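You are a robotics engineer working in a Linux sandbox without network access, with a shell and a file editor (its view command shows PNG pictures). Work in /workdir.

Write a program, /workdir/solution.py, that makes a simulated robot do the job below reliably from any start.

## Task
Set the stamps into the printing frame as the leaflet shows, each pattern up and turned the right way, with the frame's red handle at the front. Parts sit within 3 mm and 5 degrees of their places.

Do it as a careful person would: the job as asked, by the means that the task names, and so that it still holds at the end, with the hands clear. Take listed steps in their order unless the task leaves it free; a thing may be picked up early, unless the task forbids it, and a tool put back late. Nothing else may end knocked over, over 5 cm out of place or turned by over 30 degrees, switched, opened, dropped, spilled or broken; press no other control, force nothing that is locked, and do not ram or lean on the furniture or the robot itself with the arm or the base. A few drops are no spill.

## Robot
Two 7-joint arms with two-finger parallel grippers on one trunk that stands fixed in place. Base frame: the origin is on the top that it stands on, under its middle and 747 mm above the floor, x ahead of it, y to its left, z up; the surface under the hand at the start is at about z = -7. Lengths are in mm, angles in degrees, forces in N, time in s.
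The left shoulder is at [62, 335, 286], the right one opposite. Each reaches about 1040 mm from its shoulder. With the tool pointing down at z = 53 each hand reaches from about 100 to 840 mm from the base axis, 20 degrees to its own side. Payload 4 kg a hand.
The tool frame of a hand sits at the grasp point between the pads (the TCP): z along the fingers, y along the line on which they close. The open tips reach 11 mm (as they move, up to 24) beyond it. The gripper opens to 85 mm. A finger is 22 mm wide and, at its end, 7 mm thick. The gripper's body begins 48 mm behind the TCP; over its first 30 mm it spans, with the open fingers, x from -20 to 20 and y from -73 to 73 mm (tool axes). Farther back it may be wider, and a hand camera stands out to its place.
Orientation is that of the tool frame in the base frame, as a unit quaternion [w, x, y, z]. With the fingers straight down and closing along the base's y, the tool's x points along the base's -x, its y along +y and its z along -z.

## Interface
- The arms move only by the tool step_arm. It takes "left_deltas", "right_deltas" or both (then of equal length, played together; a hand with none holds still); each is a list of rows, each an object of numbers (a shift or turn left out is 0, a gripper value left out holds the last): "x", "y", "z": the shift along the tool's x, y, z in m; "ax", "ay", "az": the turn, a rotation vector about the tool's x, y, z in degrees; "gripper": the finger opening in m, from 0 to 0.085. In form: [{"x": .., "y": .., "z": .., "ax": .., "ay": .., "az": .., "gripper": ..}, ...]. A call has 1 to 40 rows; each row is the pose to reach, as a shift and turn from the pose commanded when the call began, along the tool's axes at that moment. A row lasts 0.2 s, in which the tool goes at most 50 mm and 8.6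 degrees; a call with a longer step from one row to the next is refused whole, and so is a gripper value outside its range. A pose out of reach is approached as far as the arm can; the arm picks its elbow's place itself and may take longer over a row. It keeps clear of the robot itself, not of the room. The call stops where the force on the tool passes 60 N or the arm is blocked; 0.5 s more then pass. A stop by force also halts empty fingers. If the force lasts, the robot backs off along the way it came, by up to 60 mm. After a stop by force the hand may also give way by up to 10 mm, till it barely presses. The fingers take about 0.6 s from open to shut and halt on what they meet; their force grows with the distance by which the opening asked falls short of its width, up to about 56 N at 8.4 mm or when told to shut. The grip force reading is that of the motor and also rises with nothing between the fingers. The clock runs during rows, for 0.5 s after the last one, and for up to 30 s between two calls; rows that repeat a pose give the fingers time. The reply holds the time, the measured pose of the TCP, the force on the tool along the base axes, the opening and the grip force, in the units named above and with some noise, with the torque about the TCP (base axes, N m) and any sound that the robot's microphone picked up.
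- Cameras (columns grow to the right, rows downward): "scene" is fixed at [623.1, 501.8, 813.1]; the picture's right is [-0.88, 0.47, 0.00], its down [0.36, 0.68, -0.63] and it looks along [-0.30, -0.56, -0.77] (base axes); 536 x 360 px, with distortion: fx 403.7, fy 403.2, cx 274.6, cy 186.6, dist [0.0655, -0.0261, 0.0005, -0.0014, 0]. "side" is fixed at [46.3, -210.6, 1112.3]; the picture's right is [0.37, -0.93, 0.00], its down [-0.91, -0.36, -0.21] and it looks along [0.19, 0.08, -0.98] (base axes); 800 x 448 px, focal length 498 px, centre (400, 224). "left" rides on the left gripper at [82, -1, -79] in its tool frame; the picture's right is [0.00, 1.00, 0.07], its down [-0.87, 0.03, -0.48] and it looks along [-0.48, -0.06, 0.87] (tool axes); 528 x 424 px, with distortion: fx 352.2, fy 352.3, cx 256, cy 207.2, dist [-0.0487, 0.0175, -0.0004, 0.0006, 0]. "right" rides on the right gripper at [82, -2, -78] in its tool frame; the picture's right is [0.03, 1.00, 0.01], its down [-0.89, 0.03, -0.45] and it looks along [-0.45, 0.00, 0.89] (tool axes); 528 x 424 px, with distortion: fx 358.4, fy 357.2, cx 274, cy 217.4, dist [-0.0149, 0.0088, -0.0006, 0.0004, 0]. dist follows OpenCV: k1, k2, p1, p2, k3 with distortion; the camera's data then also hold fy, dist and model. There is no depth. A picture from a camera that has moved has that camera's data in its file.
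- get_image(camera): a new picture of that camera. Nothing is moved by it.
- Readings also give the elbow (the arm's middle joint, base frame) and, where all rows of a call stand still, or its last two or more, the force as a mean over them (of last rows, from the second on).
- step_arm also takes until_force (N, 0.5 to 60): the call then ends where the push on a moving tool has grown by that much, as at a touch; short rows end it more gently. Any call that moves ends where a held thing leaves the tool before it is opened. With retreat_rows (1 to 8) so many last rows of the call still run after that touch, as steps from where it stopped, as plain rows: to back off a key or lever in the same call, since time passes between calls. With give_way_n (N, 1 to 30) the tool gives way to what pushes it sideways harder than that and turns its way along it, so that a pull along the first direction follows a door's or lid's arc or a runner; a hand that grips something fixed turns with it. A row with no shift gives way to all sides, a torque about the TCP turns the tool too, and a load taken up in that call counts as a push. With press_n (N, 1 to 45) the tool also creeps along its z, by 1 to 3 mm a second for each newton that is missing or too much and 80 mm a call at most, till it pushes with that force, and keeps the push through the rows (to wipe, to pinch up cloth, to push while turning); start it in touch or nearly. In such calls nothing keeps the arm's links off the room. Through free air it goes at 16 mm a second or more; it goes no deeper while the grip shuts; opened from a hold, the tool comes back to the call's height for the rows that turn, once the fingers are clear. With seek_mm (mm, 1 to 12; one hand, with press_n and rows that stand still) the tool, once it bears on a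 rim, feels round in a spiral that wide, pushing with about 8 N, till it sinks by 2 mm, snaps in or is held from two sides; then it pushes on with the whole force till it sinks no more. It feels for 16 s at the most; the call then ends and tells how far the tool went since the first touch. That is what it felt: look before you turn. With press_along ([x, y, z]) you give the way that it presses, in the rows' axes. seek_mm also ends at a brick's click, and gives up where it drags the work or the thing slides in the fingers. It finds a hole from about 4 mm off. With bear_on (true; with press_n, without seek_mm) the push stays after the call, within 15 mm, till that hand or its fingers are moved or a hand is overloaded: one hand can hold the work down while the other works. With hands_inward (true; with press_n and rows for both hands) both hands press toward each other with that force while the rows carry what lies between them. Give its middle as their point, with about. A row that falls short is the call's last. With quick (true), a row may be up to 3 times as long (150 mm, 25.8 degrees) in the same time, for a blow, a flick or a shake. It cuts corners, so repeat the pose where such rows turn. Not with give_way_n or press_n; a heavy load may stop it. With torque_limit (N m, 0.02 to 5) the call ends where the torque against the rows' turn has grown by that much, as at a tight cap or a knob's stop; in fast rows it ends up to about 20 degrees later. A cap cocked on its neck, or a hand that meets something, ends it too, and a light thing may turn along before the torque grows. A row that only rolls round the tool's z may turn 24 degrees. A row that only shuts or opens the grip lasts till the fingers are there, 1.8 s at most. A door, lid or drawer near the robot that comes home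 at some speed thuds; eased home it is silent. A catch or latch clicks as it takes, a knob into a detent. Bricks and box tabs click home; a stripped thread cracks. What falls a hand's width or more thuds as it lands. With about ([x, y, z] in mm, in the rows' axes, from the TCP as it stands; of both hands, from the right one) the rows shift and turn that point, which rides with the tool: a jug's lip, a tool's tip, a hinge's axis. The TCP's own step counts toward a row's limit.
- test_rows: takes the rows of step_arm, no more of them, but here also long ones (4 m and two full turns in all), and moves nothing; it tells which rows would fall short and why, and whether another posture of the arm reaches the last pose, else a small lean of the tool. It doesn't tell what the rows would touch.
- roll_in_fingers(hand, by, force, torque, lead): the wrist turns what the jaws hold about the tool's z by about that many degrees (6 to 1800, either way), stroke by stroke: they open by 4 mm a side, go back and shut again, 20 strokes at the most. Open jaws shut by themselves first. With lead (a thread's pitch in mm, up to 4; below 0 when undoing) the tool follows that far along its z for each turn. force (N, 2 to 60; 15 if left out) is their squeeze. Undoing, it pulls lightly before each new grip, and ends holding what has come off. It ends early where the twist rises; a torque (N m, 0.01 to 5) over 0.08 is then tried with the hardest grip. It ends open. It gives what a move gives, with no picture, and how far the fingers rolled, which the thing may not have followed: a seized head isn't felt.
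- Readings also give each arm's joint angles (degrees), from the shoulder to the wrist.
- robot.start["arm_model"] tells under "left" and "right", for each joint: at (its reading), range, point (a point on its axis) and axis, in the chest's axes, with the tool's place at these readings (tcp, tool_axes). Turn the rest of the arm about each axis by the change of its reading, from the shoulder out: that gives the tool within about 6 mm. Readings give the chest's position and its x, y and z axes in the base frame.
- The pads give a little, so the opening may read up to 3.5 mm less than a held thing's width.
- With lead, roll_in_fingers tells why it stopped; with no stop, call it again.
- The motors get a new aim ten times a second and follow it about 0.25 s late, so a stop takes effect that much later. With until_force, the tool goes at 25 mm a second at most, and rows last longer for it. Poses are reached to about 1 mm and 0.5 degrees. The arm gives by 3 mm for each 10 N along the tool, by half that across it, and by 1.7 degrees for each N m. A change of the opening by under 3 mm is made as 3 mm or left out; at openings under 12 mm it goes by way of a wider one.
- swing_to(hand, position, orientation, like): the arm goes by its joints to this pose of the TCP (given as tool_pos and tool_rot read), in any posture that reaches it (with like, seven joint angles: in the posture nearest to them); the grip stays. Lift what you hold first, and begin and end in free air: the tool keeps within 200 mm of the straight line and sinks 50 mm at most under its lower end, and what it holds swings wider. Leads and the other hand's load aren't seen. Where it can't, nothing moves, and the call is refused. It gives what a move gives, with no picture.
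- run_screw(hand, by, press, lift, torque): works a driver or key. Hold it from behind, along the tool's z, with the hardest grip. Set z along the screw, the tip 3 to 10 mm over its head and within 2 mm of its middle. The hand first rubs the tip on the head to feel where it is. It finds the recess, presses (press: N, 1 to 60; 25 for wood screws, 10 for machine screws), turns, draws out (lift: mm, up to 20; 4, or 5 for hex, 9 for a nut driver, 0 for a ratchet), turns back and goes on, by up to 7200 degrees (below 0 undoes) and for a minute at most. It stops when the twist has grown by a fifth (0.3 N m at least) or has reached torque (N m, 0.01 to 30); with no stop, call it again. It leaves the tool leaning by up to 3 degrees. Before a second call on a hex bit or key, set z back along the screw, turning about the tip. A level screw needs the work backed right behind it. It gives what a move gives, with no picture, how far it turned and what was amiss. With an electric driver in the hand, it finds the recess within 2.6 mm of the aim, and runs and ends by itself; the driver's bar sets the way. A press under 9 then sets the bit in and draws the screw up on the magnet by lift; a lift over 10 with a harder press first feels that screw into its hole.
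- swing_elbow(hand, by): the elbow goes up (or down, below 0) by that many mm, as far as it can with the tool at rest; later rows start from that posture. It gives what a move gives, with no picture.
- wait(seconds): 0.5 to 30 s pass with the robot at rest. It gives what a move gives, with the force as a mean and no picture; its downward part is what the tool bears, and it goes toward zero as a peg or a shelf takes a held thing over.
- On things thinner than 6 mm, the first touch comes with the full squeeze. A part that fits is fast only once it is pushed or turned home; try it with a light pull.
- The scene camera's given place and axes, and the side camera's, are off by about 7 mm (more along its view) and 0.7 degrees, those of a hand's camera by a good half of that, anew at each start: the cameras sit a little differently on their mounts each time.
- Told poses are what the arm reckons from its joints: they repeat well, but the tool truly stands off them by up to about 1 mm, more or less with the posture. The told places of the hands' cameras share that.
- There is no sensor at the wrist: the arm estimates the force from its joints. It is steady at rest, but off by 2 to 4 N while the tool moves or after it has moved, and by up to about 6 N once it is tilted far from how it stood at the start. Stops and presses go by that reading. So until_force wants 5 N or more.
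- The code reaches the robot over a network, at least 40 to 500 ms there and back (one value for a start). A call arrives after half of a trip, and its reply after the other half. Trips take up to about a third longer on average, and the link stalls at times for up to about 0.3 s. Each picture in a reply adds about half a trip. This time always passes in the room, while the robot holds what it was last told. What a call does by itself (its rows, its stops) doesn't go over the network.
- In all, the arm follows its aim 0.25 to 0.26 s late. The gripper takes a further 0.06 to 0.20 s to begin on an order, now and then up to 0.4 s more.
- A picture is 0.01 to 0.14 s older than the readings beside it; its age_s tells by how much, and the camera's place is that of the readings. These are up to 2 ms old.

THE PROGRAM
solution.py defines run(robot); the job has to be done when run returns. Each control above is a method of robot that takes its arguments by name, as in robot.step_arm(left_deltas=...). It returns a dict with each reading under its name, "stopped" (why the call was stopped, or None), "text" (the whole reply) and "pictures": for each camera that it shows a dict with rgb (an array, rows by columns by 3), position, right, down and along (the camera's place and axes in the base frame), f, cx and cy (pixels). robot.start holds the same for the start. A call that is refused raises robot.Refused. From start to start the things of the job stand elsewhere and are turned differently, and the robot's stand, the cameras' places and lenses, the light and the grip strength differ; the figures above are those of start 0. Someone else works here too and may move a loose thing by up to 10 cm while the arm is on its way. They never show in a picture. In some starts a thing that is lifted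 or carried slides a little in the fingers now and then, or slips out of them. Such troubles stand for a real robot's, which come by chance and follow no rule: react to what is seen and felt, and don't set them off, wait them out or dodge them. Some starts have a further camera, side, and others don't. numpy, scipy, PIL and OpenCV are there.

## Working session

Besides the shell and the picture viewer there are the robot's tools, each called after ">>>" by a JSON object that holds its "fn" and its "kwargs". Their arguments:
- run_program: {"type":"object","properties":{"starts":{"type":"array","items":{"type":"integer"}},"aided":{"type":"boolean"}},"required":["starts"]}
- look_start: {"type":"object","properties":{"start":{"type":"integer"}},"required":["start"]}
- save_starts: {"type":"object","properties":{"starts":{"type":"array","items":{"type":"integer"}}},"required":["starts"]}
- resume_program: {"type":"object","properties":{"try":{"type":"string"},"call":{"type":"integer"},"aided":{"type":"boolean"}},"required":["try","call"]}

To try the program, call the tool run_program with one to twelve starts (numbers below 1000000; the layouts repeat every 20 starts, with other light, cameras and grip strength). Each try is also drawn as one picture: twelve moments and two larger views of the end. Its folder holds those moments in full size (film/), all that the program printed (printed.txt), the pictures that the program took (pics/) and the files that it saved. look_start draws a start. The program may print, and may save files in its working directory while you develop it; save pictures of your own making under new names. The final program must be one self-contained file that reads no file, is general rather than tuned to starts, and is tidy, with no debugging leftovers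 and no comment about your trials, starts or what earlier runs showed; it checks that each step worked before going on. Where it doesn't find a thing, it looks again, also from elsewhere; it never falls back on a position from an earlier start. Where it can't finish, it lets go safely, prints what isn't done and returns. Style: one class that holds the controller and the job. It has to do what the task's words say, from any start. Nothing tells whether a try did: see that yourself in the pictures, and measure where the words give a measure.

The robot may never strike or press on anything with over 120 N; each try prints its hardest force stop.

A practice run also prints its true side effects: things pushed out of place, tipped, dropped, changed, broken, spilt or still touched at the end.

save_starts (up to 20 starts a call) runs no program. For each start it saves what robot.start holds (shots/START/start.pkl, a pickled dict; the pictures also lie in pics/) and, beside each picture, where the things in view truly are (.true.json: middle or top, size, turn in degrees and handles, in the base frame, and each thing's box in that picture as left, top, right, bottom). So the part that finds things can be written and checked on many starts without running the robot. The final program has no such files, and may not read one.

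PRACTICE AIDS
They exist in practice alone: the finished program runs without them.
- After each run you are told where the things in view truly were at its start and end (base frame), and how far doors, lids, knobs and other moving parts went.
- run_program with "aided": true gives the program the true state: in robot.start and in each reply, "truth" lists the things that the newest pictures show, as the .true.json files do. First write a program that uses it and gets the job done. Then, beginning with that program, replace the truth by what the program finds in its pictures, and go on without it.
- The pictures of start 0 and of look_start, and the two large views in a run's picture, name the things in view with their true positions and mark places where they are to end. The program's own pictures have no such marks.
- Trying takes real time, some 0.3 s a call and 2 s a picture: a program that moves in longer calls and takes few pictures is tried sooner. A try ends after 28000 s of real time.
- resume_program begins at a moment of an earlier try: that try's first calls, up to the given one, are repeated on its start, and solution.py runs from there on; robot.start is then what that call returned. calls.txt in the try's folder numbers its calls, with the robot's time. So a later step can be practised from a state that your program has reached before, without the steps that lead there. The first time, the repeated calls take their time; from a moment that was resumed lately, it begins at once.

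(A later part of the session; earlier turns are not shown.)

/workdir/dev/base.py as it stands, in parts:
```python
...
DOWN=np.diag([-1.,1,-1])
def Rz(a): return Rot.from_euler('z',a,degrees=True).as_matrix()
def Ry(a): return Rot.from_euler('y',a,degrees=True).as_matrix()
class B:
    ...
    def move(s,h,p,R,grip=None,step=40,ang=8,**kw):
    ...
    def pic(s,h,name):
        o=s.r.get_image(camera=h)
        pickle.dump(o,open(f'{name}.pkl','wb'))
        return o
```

View /workdir/tmp/a.png

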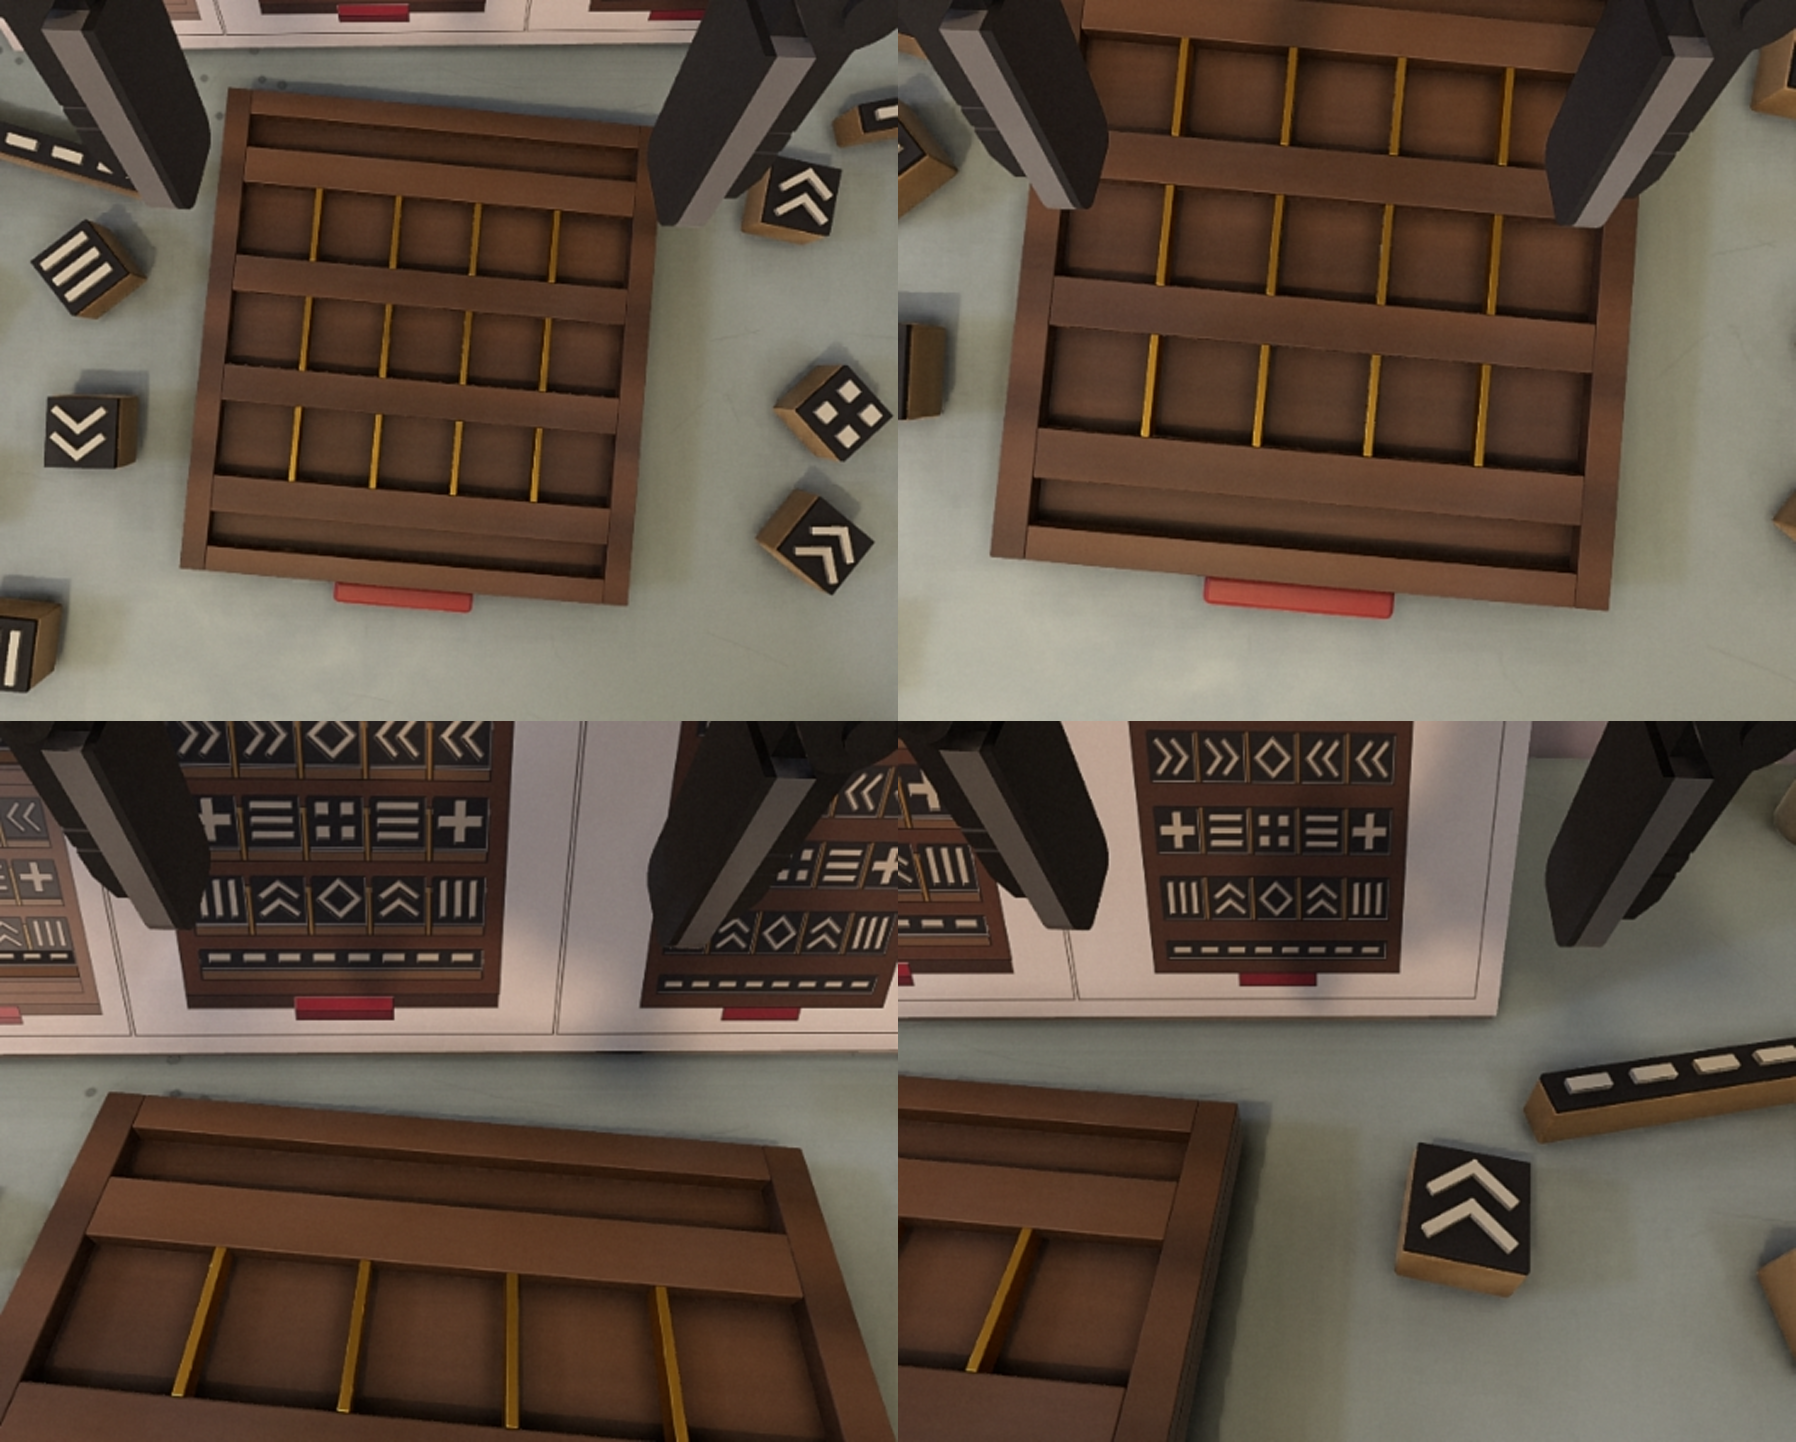

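View /workdir/tmp/b.png

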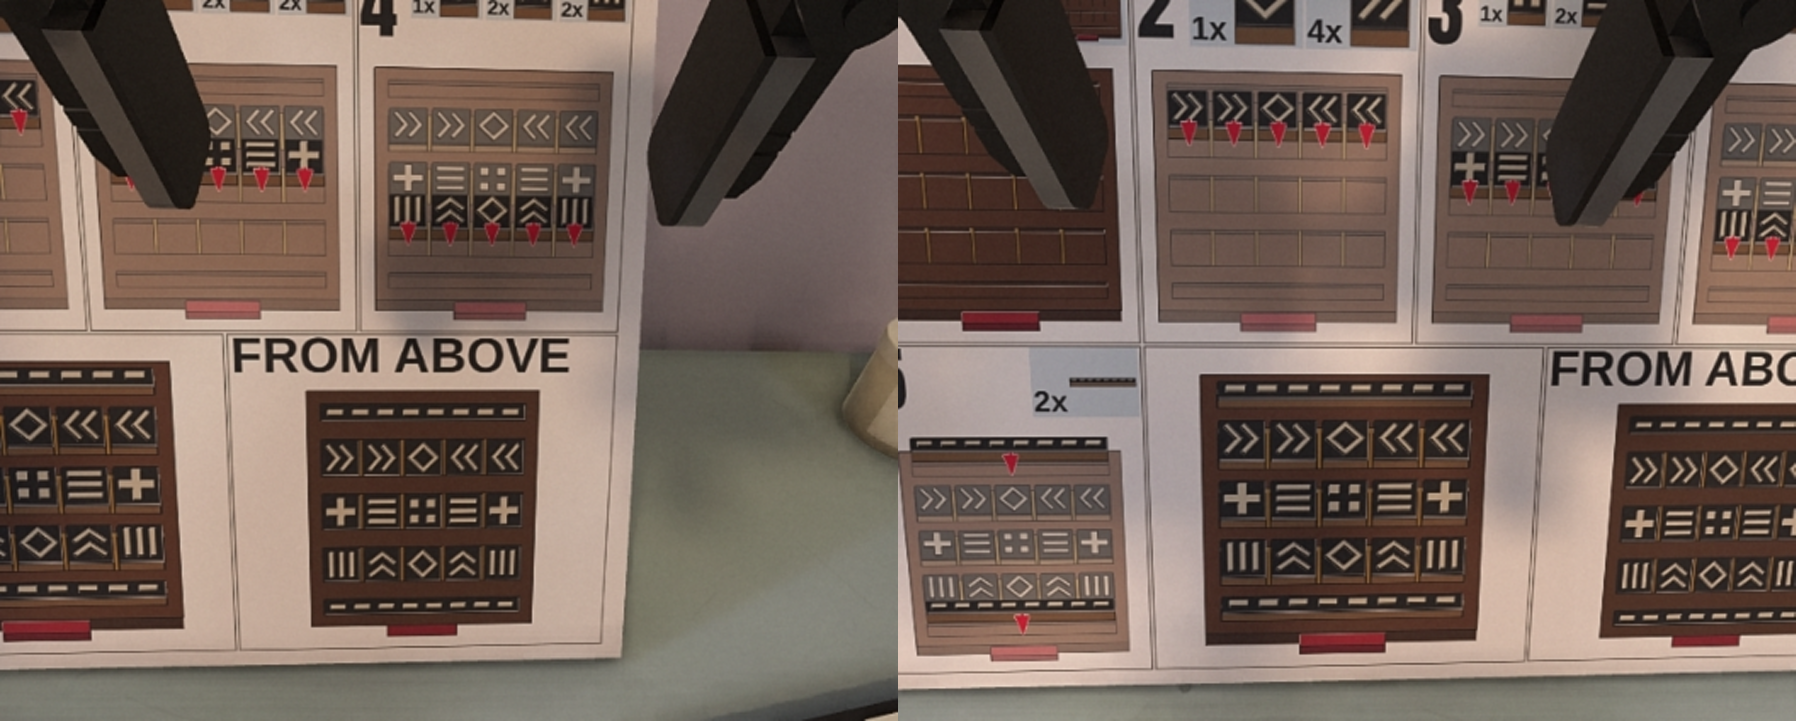

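>>> {"fn": "save_starts", "kwargs": {"starts": [20,21,22,42,62,1003,5004,77777,999998,123456]}}

```text
shots/20: start.pkl, pics/000_scene.true.json, pics/000_right.true.json, pics/000_left.true.json, pics/000_side.true.json
shots/21: start.pkl, pics/000_scene.true.json, pics/000_right.true.json, pics/000_left.true.json, pics/000_side.true.json
shots/22: start.pkl, pics/000_scene.true.json, pics/000_right.true.json, pics/000_left.true.json, pics/000_side.true.json
shots/42: start.pkl, pics/000_scene.true.json, pics/000_right.true.json, pics/000_left.true.json, pics/000_side.true.json
shots/62: start.pkl, pics/000_scene.true.json, pics/000_right.true.json, pics/000_left.true.json, pics/000_side.true.json
shots/1003: start.pkl, pics/000_scene.true.json, pics/000_right.true.json, pics/000_left.true.json, pics/000_side.true.json
shots/5004: start.pkl, pics/000_scene.true.json, pics/000_right.true.json, pics/000_left.true.json, pics/000_side.true.json
shots/77777: start.pkl, pics/000_scene.true.json, pics/000_right.true.json, pics/000_left.true.json, pics/000_side.true.json
shots/999998: start.pkl, pics/000_scene.true.json, pics/000_right.true.json, pics/000_left.true.json, pics/000_side.true.json
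shots/123456: start.pkl, pics/000_scene.true.json, pics/000_right.true.json, pics/000_left.true.json, pics/000_side.true.json
```

```bash
cd /workdir; cat > dev/t1.py <<'E'
import json,numpy as np,pickle,glob,cv2
ims=[]
for s in [0,20,1,21,2,22,42,62,3,1003,4,5004,17,77777,18,999998,16,123456]:
    t=json.load(open(f'shots/{s}/pics/000_scene.true.json'))['things']
    d=pickle.load(open(f'shots/{s}/start.pkl','rb'))
    print(s,len(t),[(x['name'][:3],x['centre'],x['yaw'],x['size'][0]) for x in t[:3]],{x['tilt'] for x in t},d['left_tool_pos'],list(d['pictures']),d['pictures']['scene']['position'])
E
python3 dev/t1.py
```

```text
0 16 [('pri', [367.0, -41.0, 4.0], -93.0, 212.0), ('che', [325.0, 121.0, 5.0], -180.0, 34.0), ('che', [385.0, 214.0, 5.0], 147.0, 34.0)] {0} [368.8, 75.3, 323.6] ['scene', 'right', 'left', 'side'] [623.1 501.8 813.1]
20 16 [('pri', [367.0, -41.0, 4.0], -93.0, 212.0), ('che', [325.0, 121.0, 5.0], -180.0, 34.0), ('che', [385.0, 214.0, 5.0], 147.0, 34.0)] {0} [442.5, 126.3, 264.6] ['scene', 'right', 'left', 'side'] [ 347.6 -766.8  827.6]
1 16 [('pri', [320.0, -42.0, 12.0], -96.0, 237.0), ('che', [162.0, -277.0, 13.0], -176.0, 38.0), ('che', [374.0, 127.0, 13.0], -125.0, 38.0)] {0} [444.2, 118.8, 244.0] ['scene', 'right', 'left', 'side'] [339.  656.1 716.3]
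21 16 [('pri', [320.0, -42.0, 12.0], -96.0, 237.0), ('che', [162.0, -277.0, 13.0], -176.0, 38.0), ('che', [374.0, 127.0, 13.0], -125.0, 38.0)] {0} [450.2, 97.3, 252.9] ['scene', 'right', 'left', 'side'] [ 439.5 -755.   708.9]
2 16 [('pri', [505.0, -25.0, 3.0], -2.0, 234.0), ('che', [771.0, -6.0, 4.0], -103.0, 38.0), ('che', [179.0, -67.0, 4.0], -98.0, 38.0)] {0} [424.1, 176.6, 313.1] ['scene', 'right', 'left', 'side'] [1006.8 -475.1  850.5]
22 16 [('pri', [505.0, -25.0, 3.0], -2.0, 234.0), ('che', [771.0, -6.0, 4.0], -103.0, 38.0), ('che', [179.0, -67.0, 4.0], -98.0, 38.0)] {0} [499.7, 214.0, 246.1] ['scene', 'right', 'left', 'side'] [1214.1 -516.1 1131.6]
42 16 [('pri', [505.0, -25.0, 3.0], -2.0, 234.0), ('che', [771.0, -6.0, 4.0], -103.0, 38.0), ('che', [179.0, -67.0, 4.0], -98.0, 38.0)] {0} [421.9, 183.6, 340.5] ['scene', 'right', 'left', 'side'] [ -59.7 -372.8  874.7]
62 16 [('pri', [505.0, -25.0, 3.0], -2.0, 234.0), ('che', [771.0, -6.0, 4.0], -103.0, 38.0), ('che', [179.0, -67.0, 4.0], -98.0, 38.0)] {0} [413.7, 200.3, 287.7] ['scene', 'right', 'left', 'side'] [1007.6 -554.2  802. ]
3 16 [('pri', [254.0, -72.0, 6.0], -84.0, 205.0), ('che', [337.0, -354.0, 7.0], -168.0, 33.0), ('che', [170.0, 84.0, 7.0], -145.0, 33.0)] {0} [434.5, 149.6, 344.7] ['scene', 'right', 'left', 'side'] [-412.1  402.4  650.7]
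1003 16 [('pri', [254.0, -72.0, 6.0], -84.0, 205.0), ('che', [337.0, -354.0, 7.0], -168.0, 33.0), ('che', [170.0, 84.0, 7.0], -145.0, 33.0)] {0} [410.2, 208.0, 340.9] ['scene', 'right', 'left', 'side'] [-84.6 385.4 920.6]
4 16 [('pri', [279.0, -39.0, 6.0], -100.0, 227.0), ('che', [175.0, -291.0, 7.0], -176.0, 37.0), ('che', [96.0, 131.0, 7.0], 123.0, 37.0)] {0} [445.9, 113.8, 271.3] ['scene', 'right', 'left', 'side'] [ 540.9 1010.7  798.8]
5004 16 [('pri', [279.0, -39.0, 6.0], -100.0, 227.0), ('che', [175.0, -291.0, 7.0], -176.0, 37.0), ('che', [96.0, 131.0, 7.0], 123.0, 37.0)] {0} [446.8, 108.4, 304.2] ['scene', 'right', 'left', 'side'] [-224.8 -280.7  895.9]
17 16 [('pri', [371.0, -35.0, 9.0], -91.0, 223.0), ('che', [271.0, 160.0, 10.0], -140.0, 36.0), ('che', [422.0, -193.0, 10.0], -166.0, 36.0)] {0} [432.0, 157.7, 242.9] ['scene', 'right', 'left', 'side'] [  489.9 -1465.   1068.7]
77777 16 [('pri', [371.0, -35.0, 9.0], -91.0, 223.0), ('che', [271.0, 160.0, 10.0], -140.0, 36.0), ('che', [422.0, -193.0, 10.0], -166.0, 36.0)] {0} [453.3, 76.5, 321.4] ['scene', 'right', 'left', 'side'] [285.9 749.4 713. ]
18 16 [('pri', [331.0, -58.0, 12.0], -88.0, 236.0), ('che', [293.0, 102.0, 13.0], -173.0, 38.0), ('che', [156.0, 115.0, 13.0], -177.0, 38.0)] {0} [446.6, 108.6, 251.2] ['scene', 'right', 'left', 'side'] [-415.2  336.8  753.2]
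999998 16 [('pri', [331.0, -58.0, 12.0], -88.0, 236.0), ('che', [293.0, 102.0, 13.0], -173.0, 38.0), ('che', [156.0, 115.0, 13.0], -177.0, 38.0)] {0} [447.4, 106.5, 302.2] ['scene', 'right', 'left', 'side'] [-393.2  259.   825.3]
16 16 [('pri', [296.0, -28.0, 10.0], -79.0, 228.0), ('che', [258.0, 132.0, 11.0], -166.0, 37.0), ('che', [169.0, 109.0, 11.0], 24.0, 37.0)] {0} [465.0, 281.6, 250.0] ['scene', 'right', 'left', 'side'] [ 308.2 -724.4  653.3]
123456 16 [('pri', [296.0, -28.0, 10.0], -79.0, 228.0), ('che', [258.0, 132.0, 11.0], -166.0, 37.0), ('che', [169.0, 109.0, 11.0], 24.0, 37.0)] {0} [455.5, 296.5, 244.2] ['scene', 'right', 'left', 'side'] [ 119.1 -663.7  721.5]
```

```bash
cd /workdir; sed -i 's/^        print(h,np.round(p,1).*/        print(h,np.round(p,1),"->",s.last[h+"_tool_pos"],s.last["stopped"],s.last[h+"_joint angles"],s.last[h+"_contact_force"],s.last[h+"_finger_gap"],s.last["t"])/' dev/base.py; cat dev/base.py > solution.py; cat >> solution.py <<'E'
def run(robot):
    b=B(robot)
    T=robot.start['truth']
    fr=np.array(T[0]['centre']); 
    b.move('left',[250,420,300],DOWN)
    b.move('right',[400,-200,250],DOWN)
    n=0
    def look(t,yaw,tilt,dist):
        nonlocal n
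        R=Rz(yaw)@Ry(tilt)@DOWN
        ax=R@np.array([-0.35,0,0.937])
        cam=np.array(t)-ax*dist
        p=cam-R@np.array([82,0,-82])
        b.move('right',p,R)
        robot.wait(seconds=0.5)
        b.pic('right',f'a{n:02d}'); n+=1
    c=fr+[0,0,10]
    look(c,0,20,330)
    look(c,0,0,330)
    look(c+[-70,50,0],0,20,170)
    look(c+[-70,-50,0],0,20,170)
    look(c+[70,-50,0],0,0,170)
    look(c+[70,50,0],0,0,170)
    look(c+[-70,0,0],0,-30,190)
    look(c,45,0,300)
    look(c,90,0,300)
    look(c+[-50,-70,0],90,-30,190)
    look(c+[-50,50,0],90,0,170)
    look(c,135,-10,300)
    look(c+[-50,0,0],180,0,300)
    look(c+[-50,0,0],90,0,300)
    look(c+[-50,0,0],0,0,300)
    seen=set()
    for t in T[1:]:
        if t['centre'][1]<0 and t['name'] not in seen:
            seen.add(t['name']); print(n,t)
            c=np.array(t['centre'])+[0,0,12]
            if c[0]>200:
                look(c,0,20,150)
                look(c,0,-25,170)
            else:
                look(c,90,20,170)
                look(c,120,-25,170)
    look([480,-290,20],0,20,180)
    look([480,-290,20],0,-25,190)
    b.move('right',[400,-200,250],DOWN)
E
```

```text
(no output)
```

>>> {"fn": "run_program", "kwargs": {"starts": [17], "aided": true}}

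```text
start 17: the program ran to its end; ended at 130 s after 84 calls; force stops 1, the hardest at 64 N; side effects: none; picture: runs/005_start17/film.png
truly, at the start (base frame, mm): printing frame middle [371.0, -35.0, 9.0], turned -91.0 degrees; chevron stamp middle [271.0, 160.0, 10.0], turned -140.0 degrees; chevron stamp middle [422.0, -193.0, 10.0], turned -166.0 degrees; diamond stamp middle [225.0, 123.0, 10.0], turned 101.0 degrees; chevron stamp middle [419.0, -258.0, 10.0], turned 157.0 degrees; chevron stamp middle [355.0, 154.0, 10.0], turned -60.0 degrees; cross stamp middle [178.0, 197.0, 10.0], turned -101.0 degrees; bar stamp middle [338.0, 255.0, 10.0], turned -173.0 degrees; dot stamp middle [173.0, -295.0, 10.0], turned 11.0 degrees; bar stamp middle [262.0, 247.0, 10.0], turned 38.0 degrees; cross stamp middle [194.0, -139.0, 10.0], turned 49.0 degrees; bar stamp middle [270.0, 351.0, 10.0], turned -78.0 degrees; chevron stamp middle [141.0, 50.0, 10.0], turned 7.0 degrees; diamond stamp middle [364.0, -305.0, 10.0], turned -106.0 degrees; chevron stamp middle [448.0, -356.0, 10.0], turned 3.0 degrees; bar stamp middle [334.0, -217.0, 10.0], turned -159.0 degrees
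truly, at the end (base frame, mm): printing frame middle [384.0, -45.0, 9.0], turned -99.0 degrees; chevron stamp middle [302.0, 148.0, 10.0], turned -104.0 degrees; chevron stamp middle [422.0, -193.0, 10.0], turned -166.0 degrees; diamond stamp middle [225.0, 123.0, 10.0], turned 101.0 degrees; chevron stamp middle [419.0, -258.0, 10.0], turned 157.0 degrees; chevron stamp middle [355.0, 154.0, 10.0], turned -60.0 degrees; cross stamp middle [178.0, 197.0, 10.0], turned -101.0 degrees; bar stamp middle [338.0, 255.0, 10.0], turned -173.0 degrees; dot stamp middle [173.0, -295.0, 10.0], turned 11.0 degrees; bar stamp middle [262.0, 247.0, 10.0], turned 38.0 degrees; cross stamp middle [184.0, -145.0, 10.0], turned 43.0 degrees; bar stamp middle [270.0, 351.0, 10.0], turned -78.0 degrees; chevron stamp middle [141.0, 50.0, 10.0], turned 7.0 degrees; diamond stamp middle [364.0, -305.0, 10.0], turned -106.0 degrees; chevron stamp middle [448.0, -356.0, 10.0], turned 3.0 degrees; bar stamp middle [334.0, -217.0, 10.0], turned -159.0 degrees
e': [36.0, 36.0, 26.0], 'yaw': -166.0, 'tilt': 0, 'foot_top_z': [-3.0, 22.0]}
right [ 469.7 -193.    66.9] -> [263.2, -137.0, 23.6] stopped in row 7 (right hand): the force on the tool passed its limit at 64 N (the readings are from after the stop); the commanded pose is now the measured one [-33.0, 80.1, -80.8, 144.9, 98.4, 49.6, -2.3] [-0.3, -2.0, 0.5] 85.2 76.5
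right [ 409.7 -193.   101.6] -> [241.9, -85.0, 64.7] None [24.1, 60.3, -73.8, 122.1, 66.2, 80.3, -26.1] [-1.1, -1.5, 0.9] 85.2 80.6
17 {'name': 'dot stamp', 'centre': [173.0, -295.0, 10.0], 'size': [36.0, 36.0, 26.0], 'yaw': 11.0, 'tilt': 0, 'foot_top_z': [-3.0, 22.0]}
right [ 173.  -247.4   86.9] -> [106.7, 117.1, 74.0] None [33.5, 83.0, -95.1, 99.7, 70.3, 81.8, 68.5] [-0.9, -2.1, 1.3] 85.2 86.1
right [ 179.1 -305.6  101.6] -> [77.2, 101.7, 79.7] None [44.3, 71.4, -89.4, 119.8, 88.4, 80.7, 52.4] [-0.3, -1.9, -1.2] 85.2 89.9
19 {'name': 'cross stamp', 'centre': [194.0, -139.0, 10.0], 'size': [36.0, 36.0, 26.0], 'yaw': 49.0, 'tilt': 0, 'foot_top_z': [-3.0, 22.0]}
right [194.  -91.4  86.9] -> [268.4, 122.5, 20.6] None [25.3, 93.9, -91.7, 63.9, 58.1, 96.0, 97.1] [-24.6, -2.2, 30.7] 86.0 94.1
right [ 200.1 -149.6  101.6] -> [229.5, 105.4, 37.5] None [23.9, 79.3, -87.2, 115.3, 94.8, 77.5, 76.7] [0.4, -0.3, -0.7] 85.2 98.4
21 {'name': 'diamond stamp', 'centre': [364.0, -305.0, 10.0], 'size': [36.0, 36.0, 26.0], 'yaw': -106.0, 'tilt': 0, 'foot_top_z': [-3.0, 22.0]}
right [ 411.7 -305.    66.9] -> [128.8, -86.0, 42.8] None [1.3, 74.0, -86.3, 144.8, 85.7, 54.1, -26.9] [-0.4, -1.8, 1.5] 85.2 104.3
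right [ 351.7 -305.   101.6] -> [101.8, -31.5, 77.1] None [48.8, 65.3, -72.9, 107.1, 51.8, 87.8, -22.5] [0.0, 0.6, -0.4] 85.2 108.5
23 {'name': 'bar stamp', 'centre': [334.0, -217.0, 10.0], 'size': [36.0, 36.0, 26.0], 'yaw': -159.0, 'tilt': 0, 'foot_top_z': [-3.0, 22.0]}
right [ 381.7 -217.    66.9] -> [190.0, -16.6, 31.2] None [2.1, 77.1, -83.2, 128.3, 79.0, 56.3, -8.3] [0.0, -1.4, 0.0] 85.2 112.8
right [ 321.7 -217.   101.6] -> [163.3, 38.3, 65.5] None [47.7, 68.4, -69.1, 92.2, 56.1, 93.4, -8.7] [0.7, -0.7, -0.1] 85.2 117.0
right [ 527.5 -290.    94.9] -> [201.6, -176.7, 69.6] None [-28.3, 77.6, -97.1, 142.2, 67.3, 65.6, 7.3] [0.7, -1.0, 0.0] 85.2 121.2
right [ 453.5 -290.   113.6] -> [167.8, -111.8, 87.1] None [33.7, 59.9, -74.4, 120.6, 52.5, 83.9, -18.7] [1.0, -0.3, 1.5] 85.2 125.4
right [ 400. -200.  250.] -> [233.2, -11.9, 210.8] None [11.5, 55.9, -95.3, 102.4, 48.4, 88.7, 5.6] [-0.1, -0.2, 0.1] 85.2 129.3
```

```bash
cd /workdir; head -18 runs/005_start17/printed.txt | cut -c1-330
```

```text
left [250. 420. 300.] -> [249.8, 420.0, 299.3] None [43.7, -24.3, 45.4, 119.9, 17.3, 78.1, 175.4] [-0.6, -0.8, 1.0] 85.2 4.8
right [ 400. -200.  250.] -> [400.6, -199.7, 250.1] None [-31.6, 29.8, -77.0, 103.4, 30.7, 71.9, 126.0] [-0.3, -1.8, 1.0] 85.2 7.1
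right [417.2 -35.  244. ] -> [417.6, -35.2, 244.9] None [4.5, 50.2, -63.6, 69.1, 26.1, 94.3, 118.2] [2.0, 0.6, 1.5] 85.2 9.7
right [337.5 -35.  246.2] -> [337.8, -34.8, 246.5] None [2.6, 31.8, -67.8, 96.7, 30.5, 72.8, 102.9] [0.2, -0.4, 0.9] 85.2 13.8
right [348.6  15.   83.9] -> [349.3, 15.3, 85.1] None [11.3, 59.2, -58.0, 87.1, 32.6, 69.3, 107.6] [-0.4, -0.2, 1.0] 85.2 18.5
right [348.6 -85.   83.9] -> [349.4, -85.5, 85.6] None [-2.7, 54.9, -59.5, 100.1, 33.6, 65.2, 112.4] [0.0, -2.1, 1.3] 85.2 22.0
right [463.5 -85.   96.3] -> [463.2, -84.7, 96.0] None [-0.8, 49.7, -55.2, 96.9, 46.6, 59.5, 109.6] [-0.5, -2.1, 0.3] 85.2 26.2
right [463.5  15.   96.3] -> [464.4, 14.6, 96.7] None [13.0, 54.2, -52.8, 84.0, 45.5, 64.9, 105.9] [-0.6, -0.8, -0.5] 85.2 30.5
right [266.4 -35.  109.9] -> [266.9, -34.3, 110.2] None [65.2, 26.7, -19.1, 131.2, 67.7, 41.9, 38.2] [0.2, -0.3, 0.7] 85.2 35.5
right [354.7 -51.3 218.1] -> [354.7, -51.0, 218.1] None [-1.4, 36.7, -71.2, 99.7, 36.4, 71.0, 145.7] [-0.7, -2.0, -0.1] 85.2 40.4
right [371.  -58.  218.1] -> [371.4, -57.9, 218.3] None [-5.1, 55.7, -94.7, 98.7, 55.5, 88.6, 175.3] [-0.5, -0.2, 0.9] 85.2 44.5
right [ 321.  -139.6  109.9] -> [320.7, -138.9, 109.6] None [-39.5, 81.2, -103.8, 137.4, 79.6, 63.0, 169.3] [0.8, -1.7, 1.3] 85.2 48.2
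right [321.   37.5  96.3] -> [321.8, 36.5, 96.7] None [13.2, 67.8, -84.6, 101.2, 69.0, 80.8, 158.1] [0.7, 1.1, 0.3] 85.2 52.8
right [411.5 -75.5 211.1] -> [358.7, -11.1, 146.0] None [9.7, 90.9, -122.1, 102.3, 82.9, 117.1, 175.3] [0.5, -2.9, 0.6] 85.2 57.8
right [344.  -35.  218.1] -> [357.4, -10.3, 145.9] None [9.8, 90.9, -122.1, 102.3, 82.8, 117.0, 175.0] [0.5, -1.7, -0.3] 85.2 61.2
right [321.  -58.  218.1] -> [328.2, 3.3, 148.1] None [5.4, 72.2, -100.5, 103.8, 69.5, 91.3, 87.5] [-0.3, -2.7, 0.6] 85.2 66.6
right [298.  -35.  218.1] -> [342.4, 32.7, 149.2] None [7.7, 61.6, -86.0, 97.7, 60.9, 78.7, 6.9] [0.9, -2.1, 0.1] 85.2 72.1
15 {'name': 'chevron stamp', 'centre': [422.0, -193.0, 10.0], 'size': [36.0, 36.0, 26.0], 'yaw': -166.0, 'tilt': 0, 'foot_top_z': [-3.0, 22.0]}
```

View /workdir/runs/005_start17/film.png

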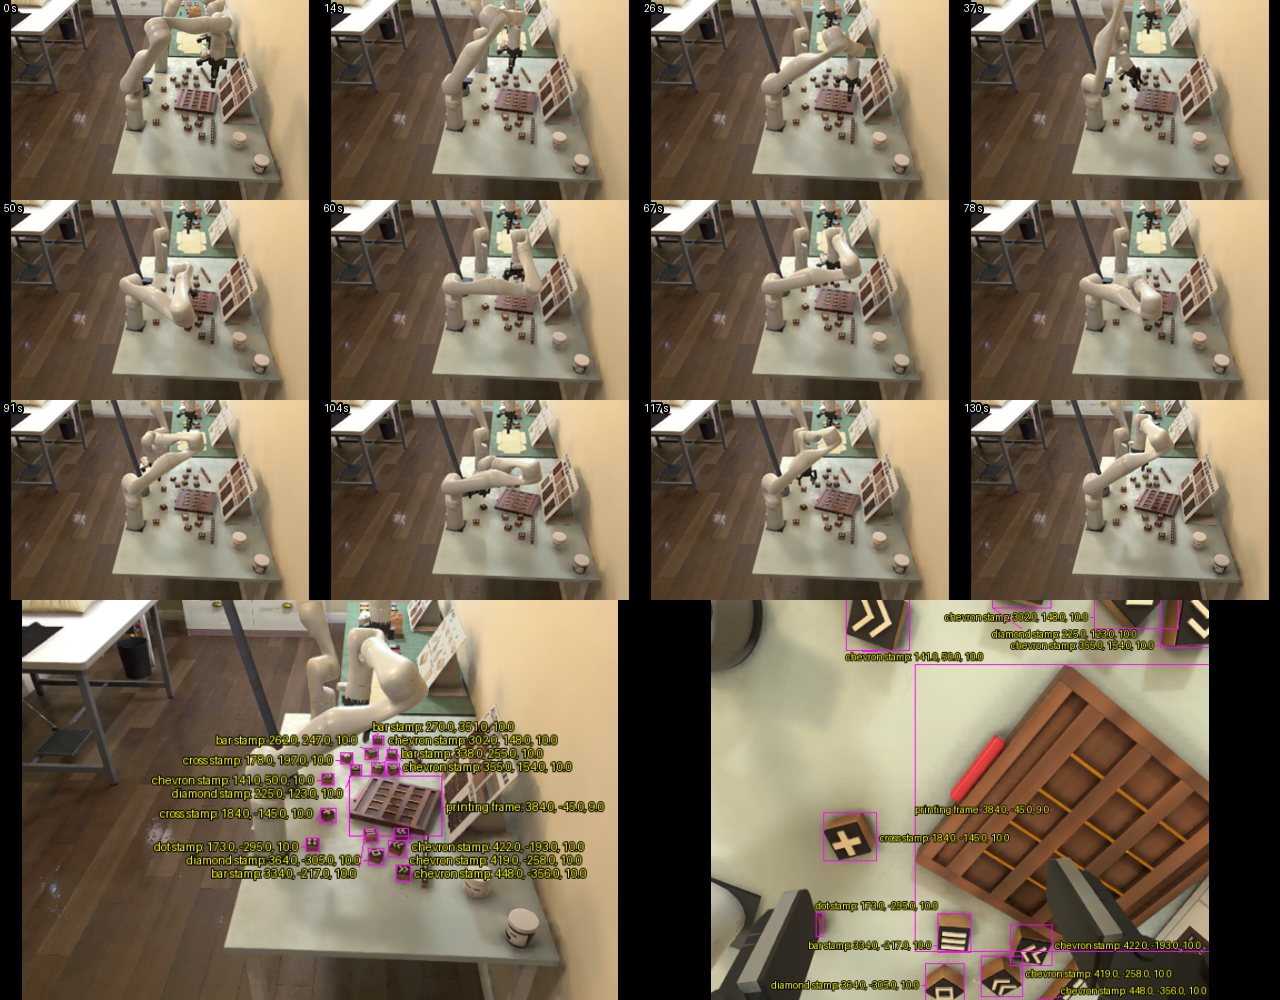

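```bash
cd /workdir; cat > dev/cam.py <<'E'
import numpy as np,cv2,pickle
from scipy.spatial.transform import Rotation as Rot
class Cam:
    def __init__(s,p):
        s.rgb=p['rgb']; s.p0=np.array(p['position'],float)
        u,_,vt=np.linalg.svd(np.array([p['right'],p['down'],p['along']]).T); s.R0=u@vt
        s.f=np.array([p['f'],p.get('fy',p['f'])]); s.c=np.array([p['cx'],p['cy']])-PIX; s.d=np.array(p.get('dist',np.zeros(5)),float)
        s.set(np.zeros(6))
    def set(s,d):
        s.p=s.p0+s.R0@d[:3]; s.R=s.R0@Rot.from_rotvec(np.radians(d[3:])).as_matrix()
    def proj(s,X):
        q=(X-s.p)@s.R; x=q[...,0]/q[...,2];y=q[...,1]/q[...,2]; r=x*x+y*y;k1,k2,p1,p2,k3=s.d
        g=1+r*(k1+r*k2)
        return np.stack([x*g+2*p1*x*y+p2*(r+2*x*x),y*g+p1*(r+2*y*y)+2*p2*x*y],-1)*s.f+s.c
    def rect(s,c,yaw,w,h,k):
        a=np.radians(yaw);ex=np.array([np.cos(a),np.sin(a),0]);ey=np.array([-np.sin(a),np.cos(a),0])
        u,v=np.meshgrid((np.arange(int(w*k))-w*k/2)/k,(h*k/2-np.arange(int(h*k)))/k)
        m=s.proj(np.array(c)+u[...,None]*ex+v[...,None]*ey).astype(np.float32)
        return cv2.remap(s.rgb,m,None,cv2.INTER_CUBIC)
PIX=0.0
def load(f):
    o=pickle.load(open(f,'rb')); return Cam(list(o['pictures'].values())[0])
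E
cat > dev/t2.py <<'E'
from cam import *
C=[load(f'runs/005_start17/a{i:02d}.pkl') for i in range(13)]
im=C[0].rect([376,-35,21],-91,280,290,5)[:,:,::-1].copy()
for v in range(-140,141,10):
    x=int(700+v*5);cv2.line(im,(x,0),(x,30),(255,0,0),1);cv2.putText(im,str(v),(x-15,45),0,.4,(255,0,0))
    y=int(725-v*5);cv2.line(im,(0,y),(30,y),(255,0,0),1);cv2.putText(im,str(v),(35,y+4),0,.4,(255,0,0))
cv2.imwrite('tmp/a.png',im)
f=lambda n:cv2.resize(C[n].rgb[::-1,::-1,::-1],None,fx=1.7,fy=1.7,interpolation=cv2.INTER_CUBIC)
cv2.imwrite('tmp/b.png',np.vstack([np.hstack([f(2),f(6)]),np.hstack([f(9),f(4)])]))
E
python3 dev/t2.py
```

```text
(no output)
```

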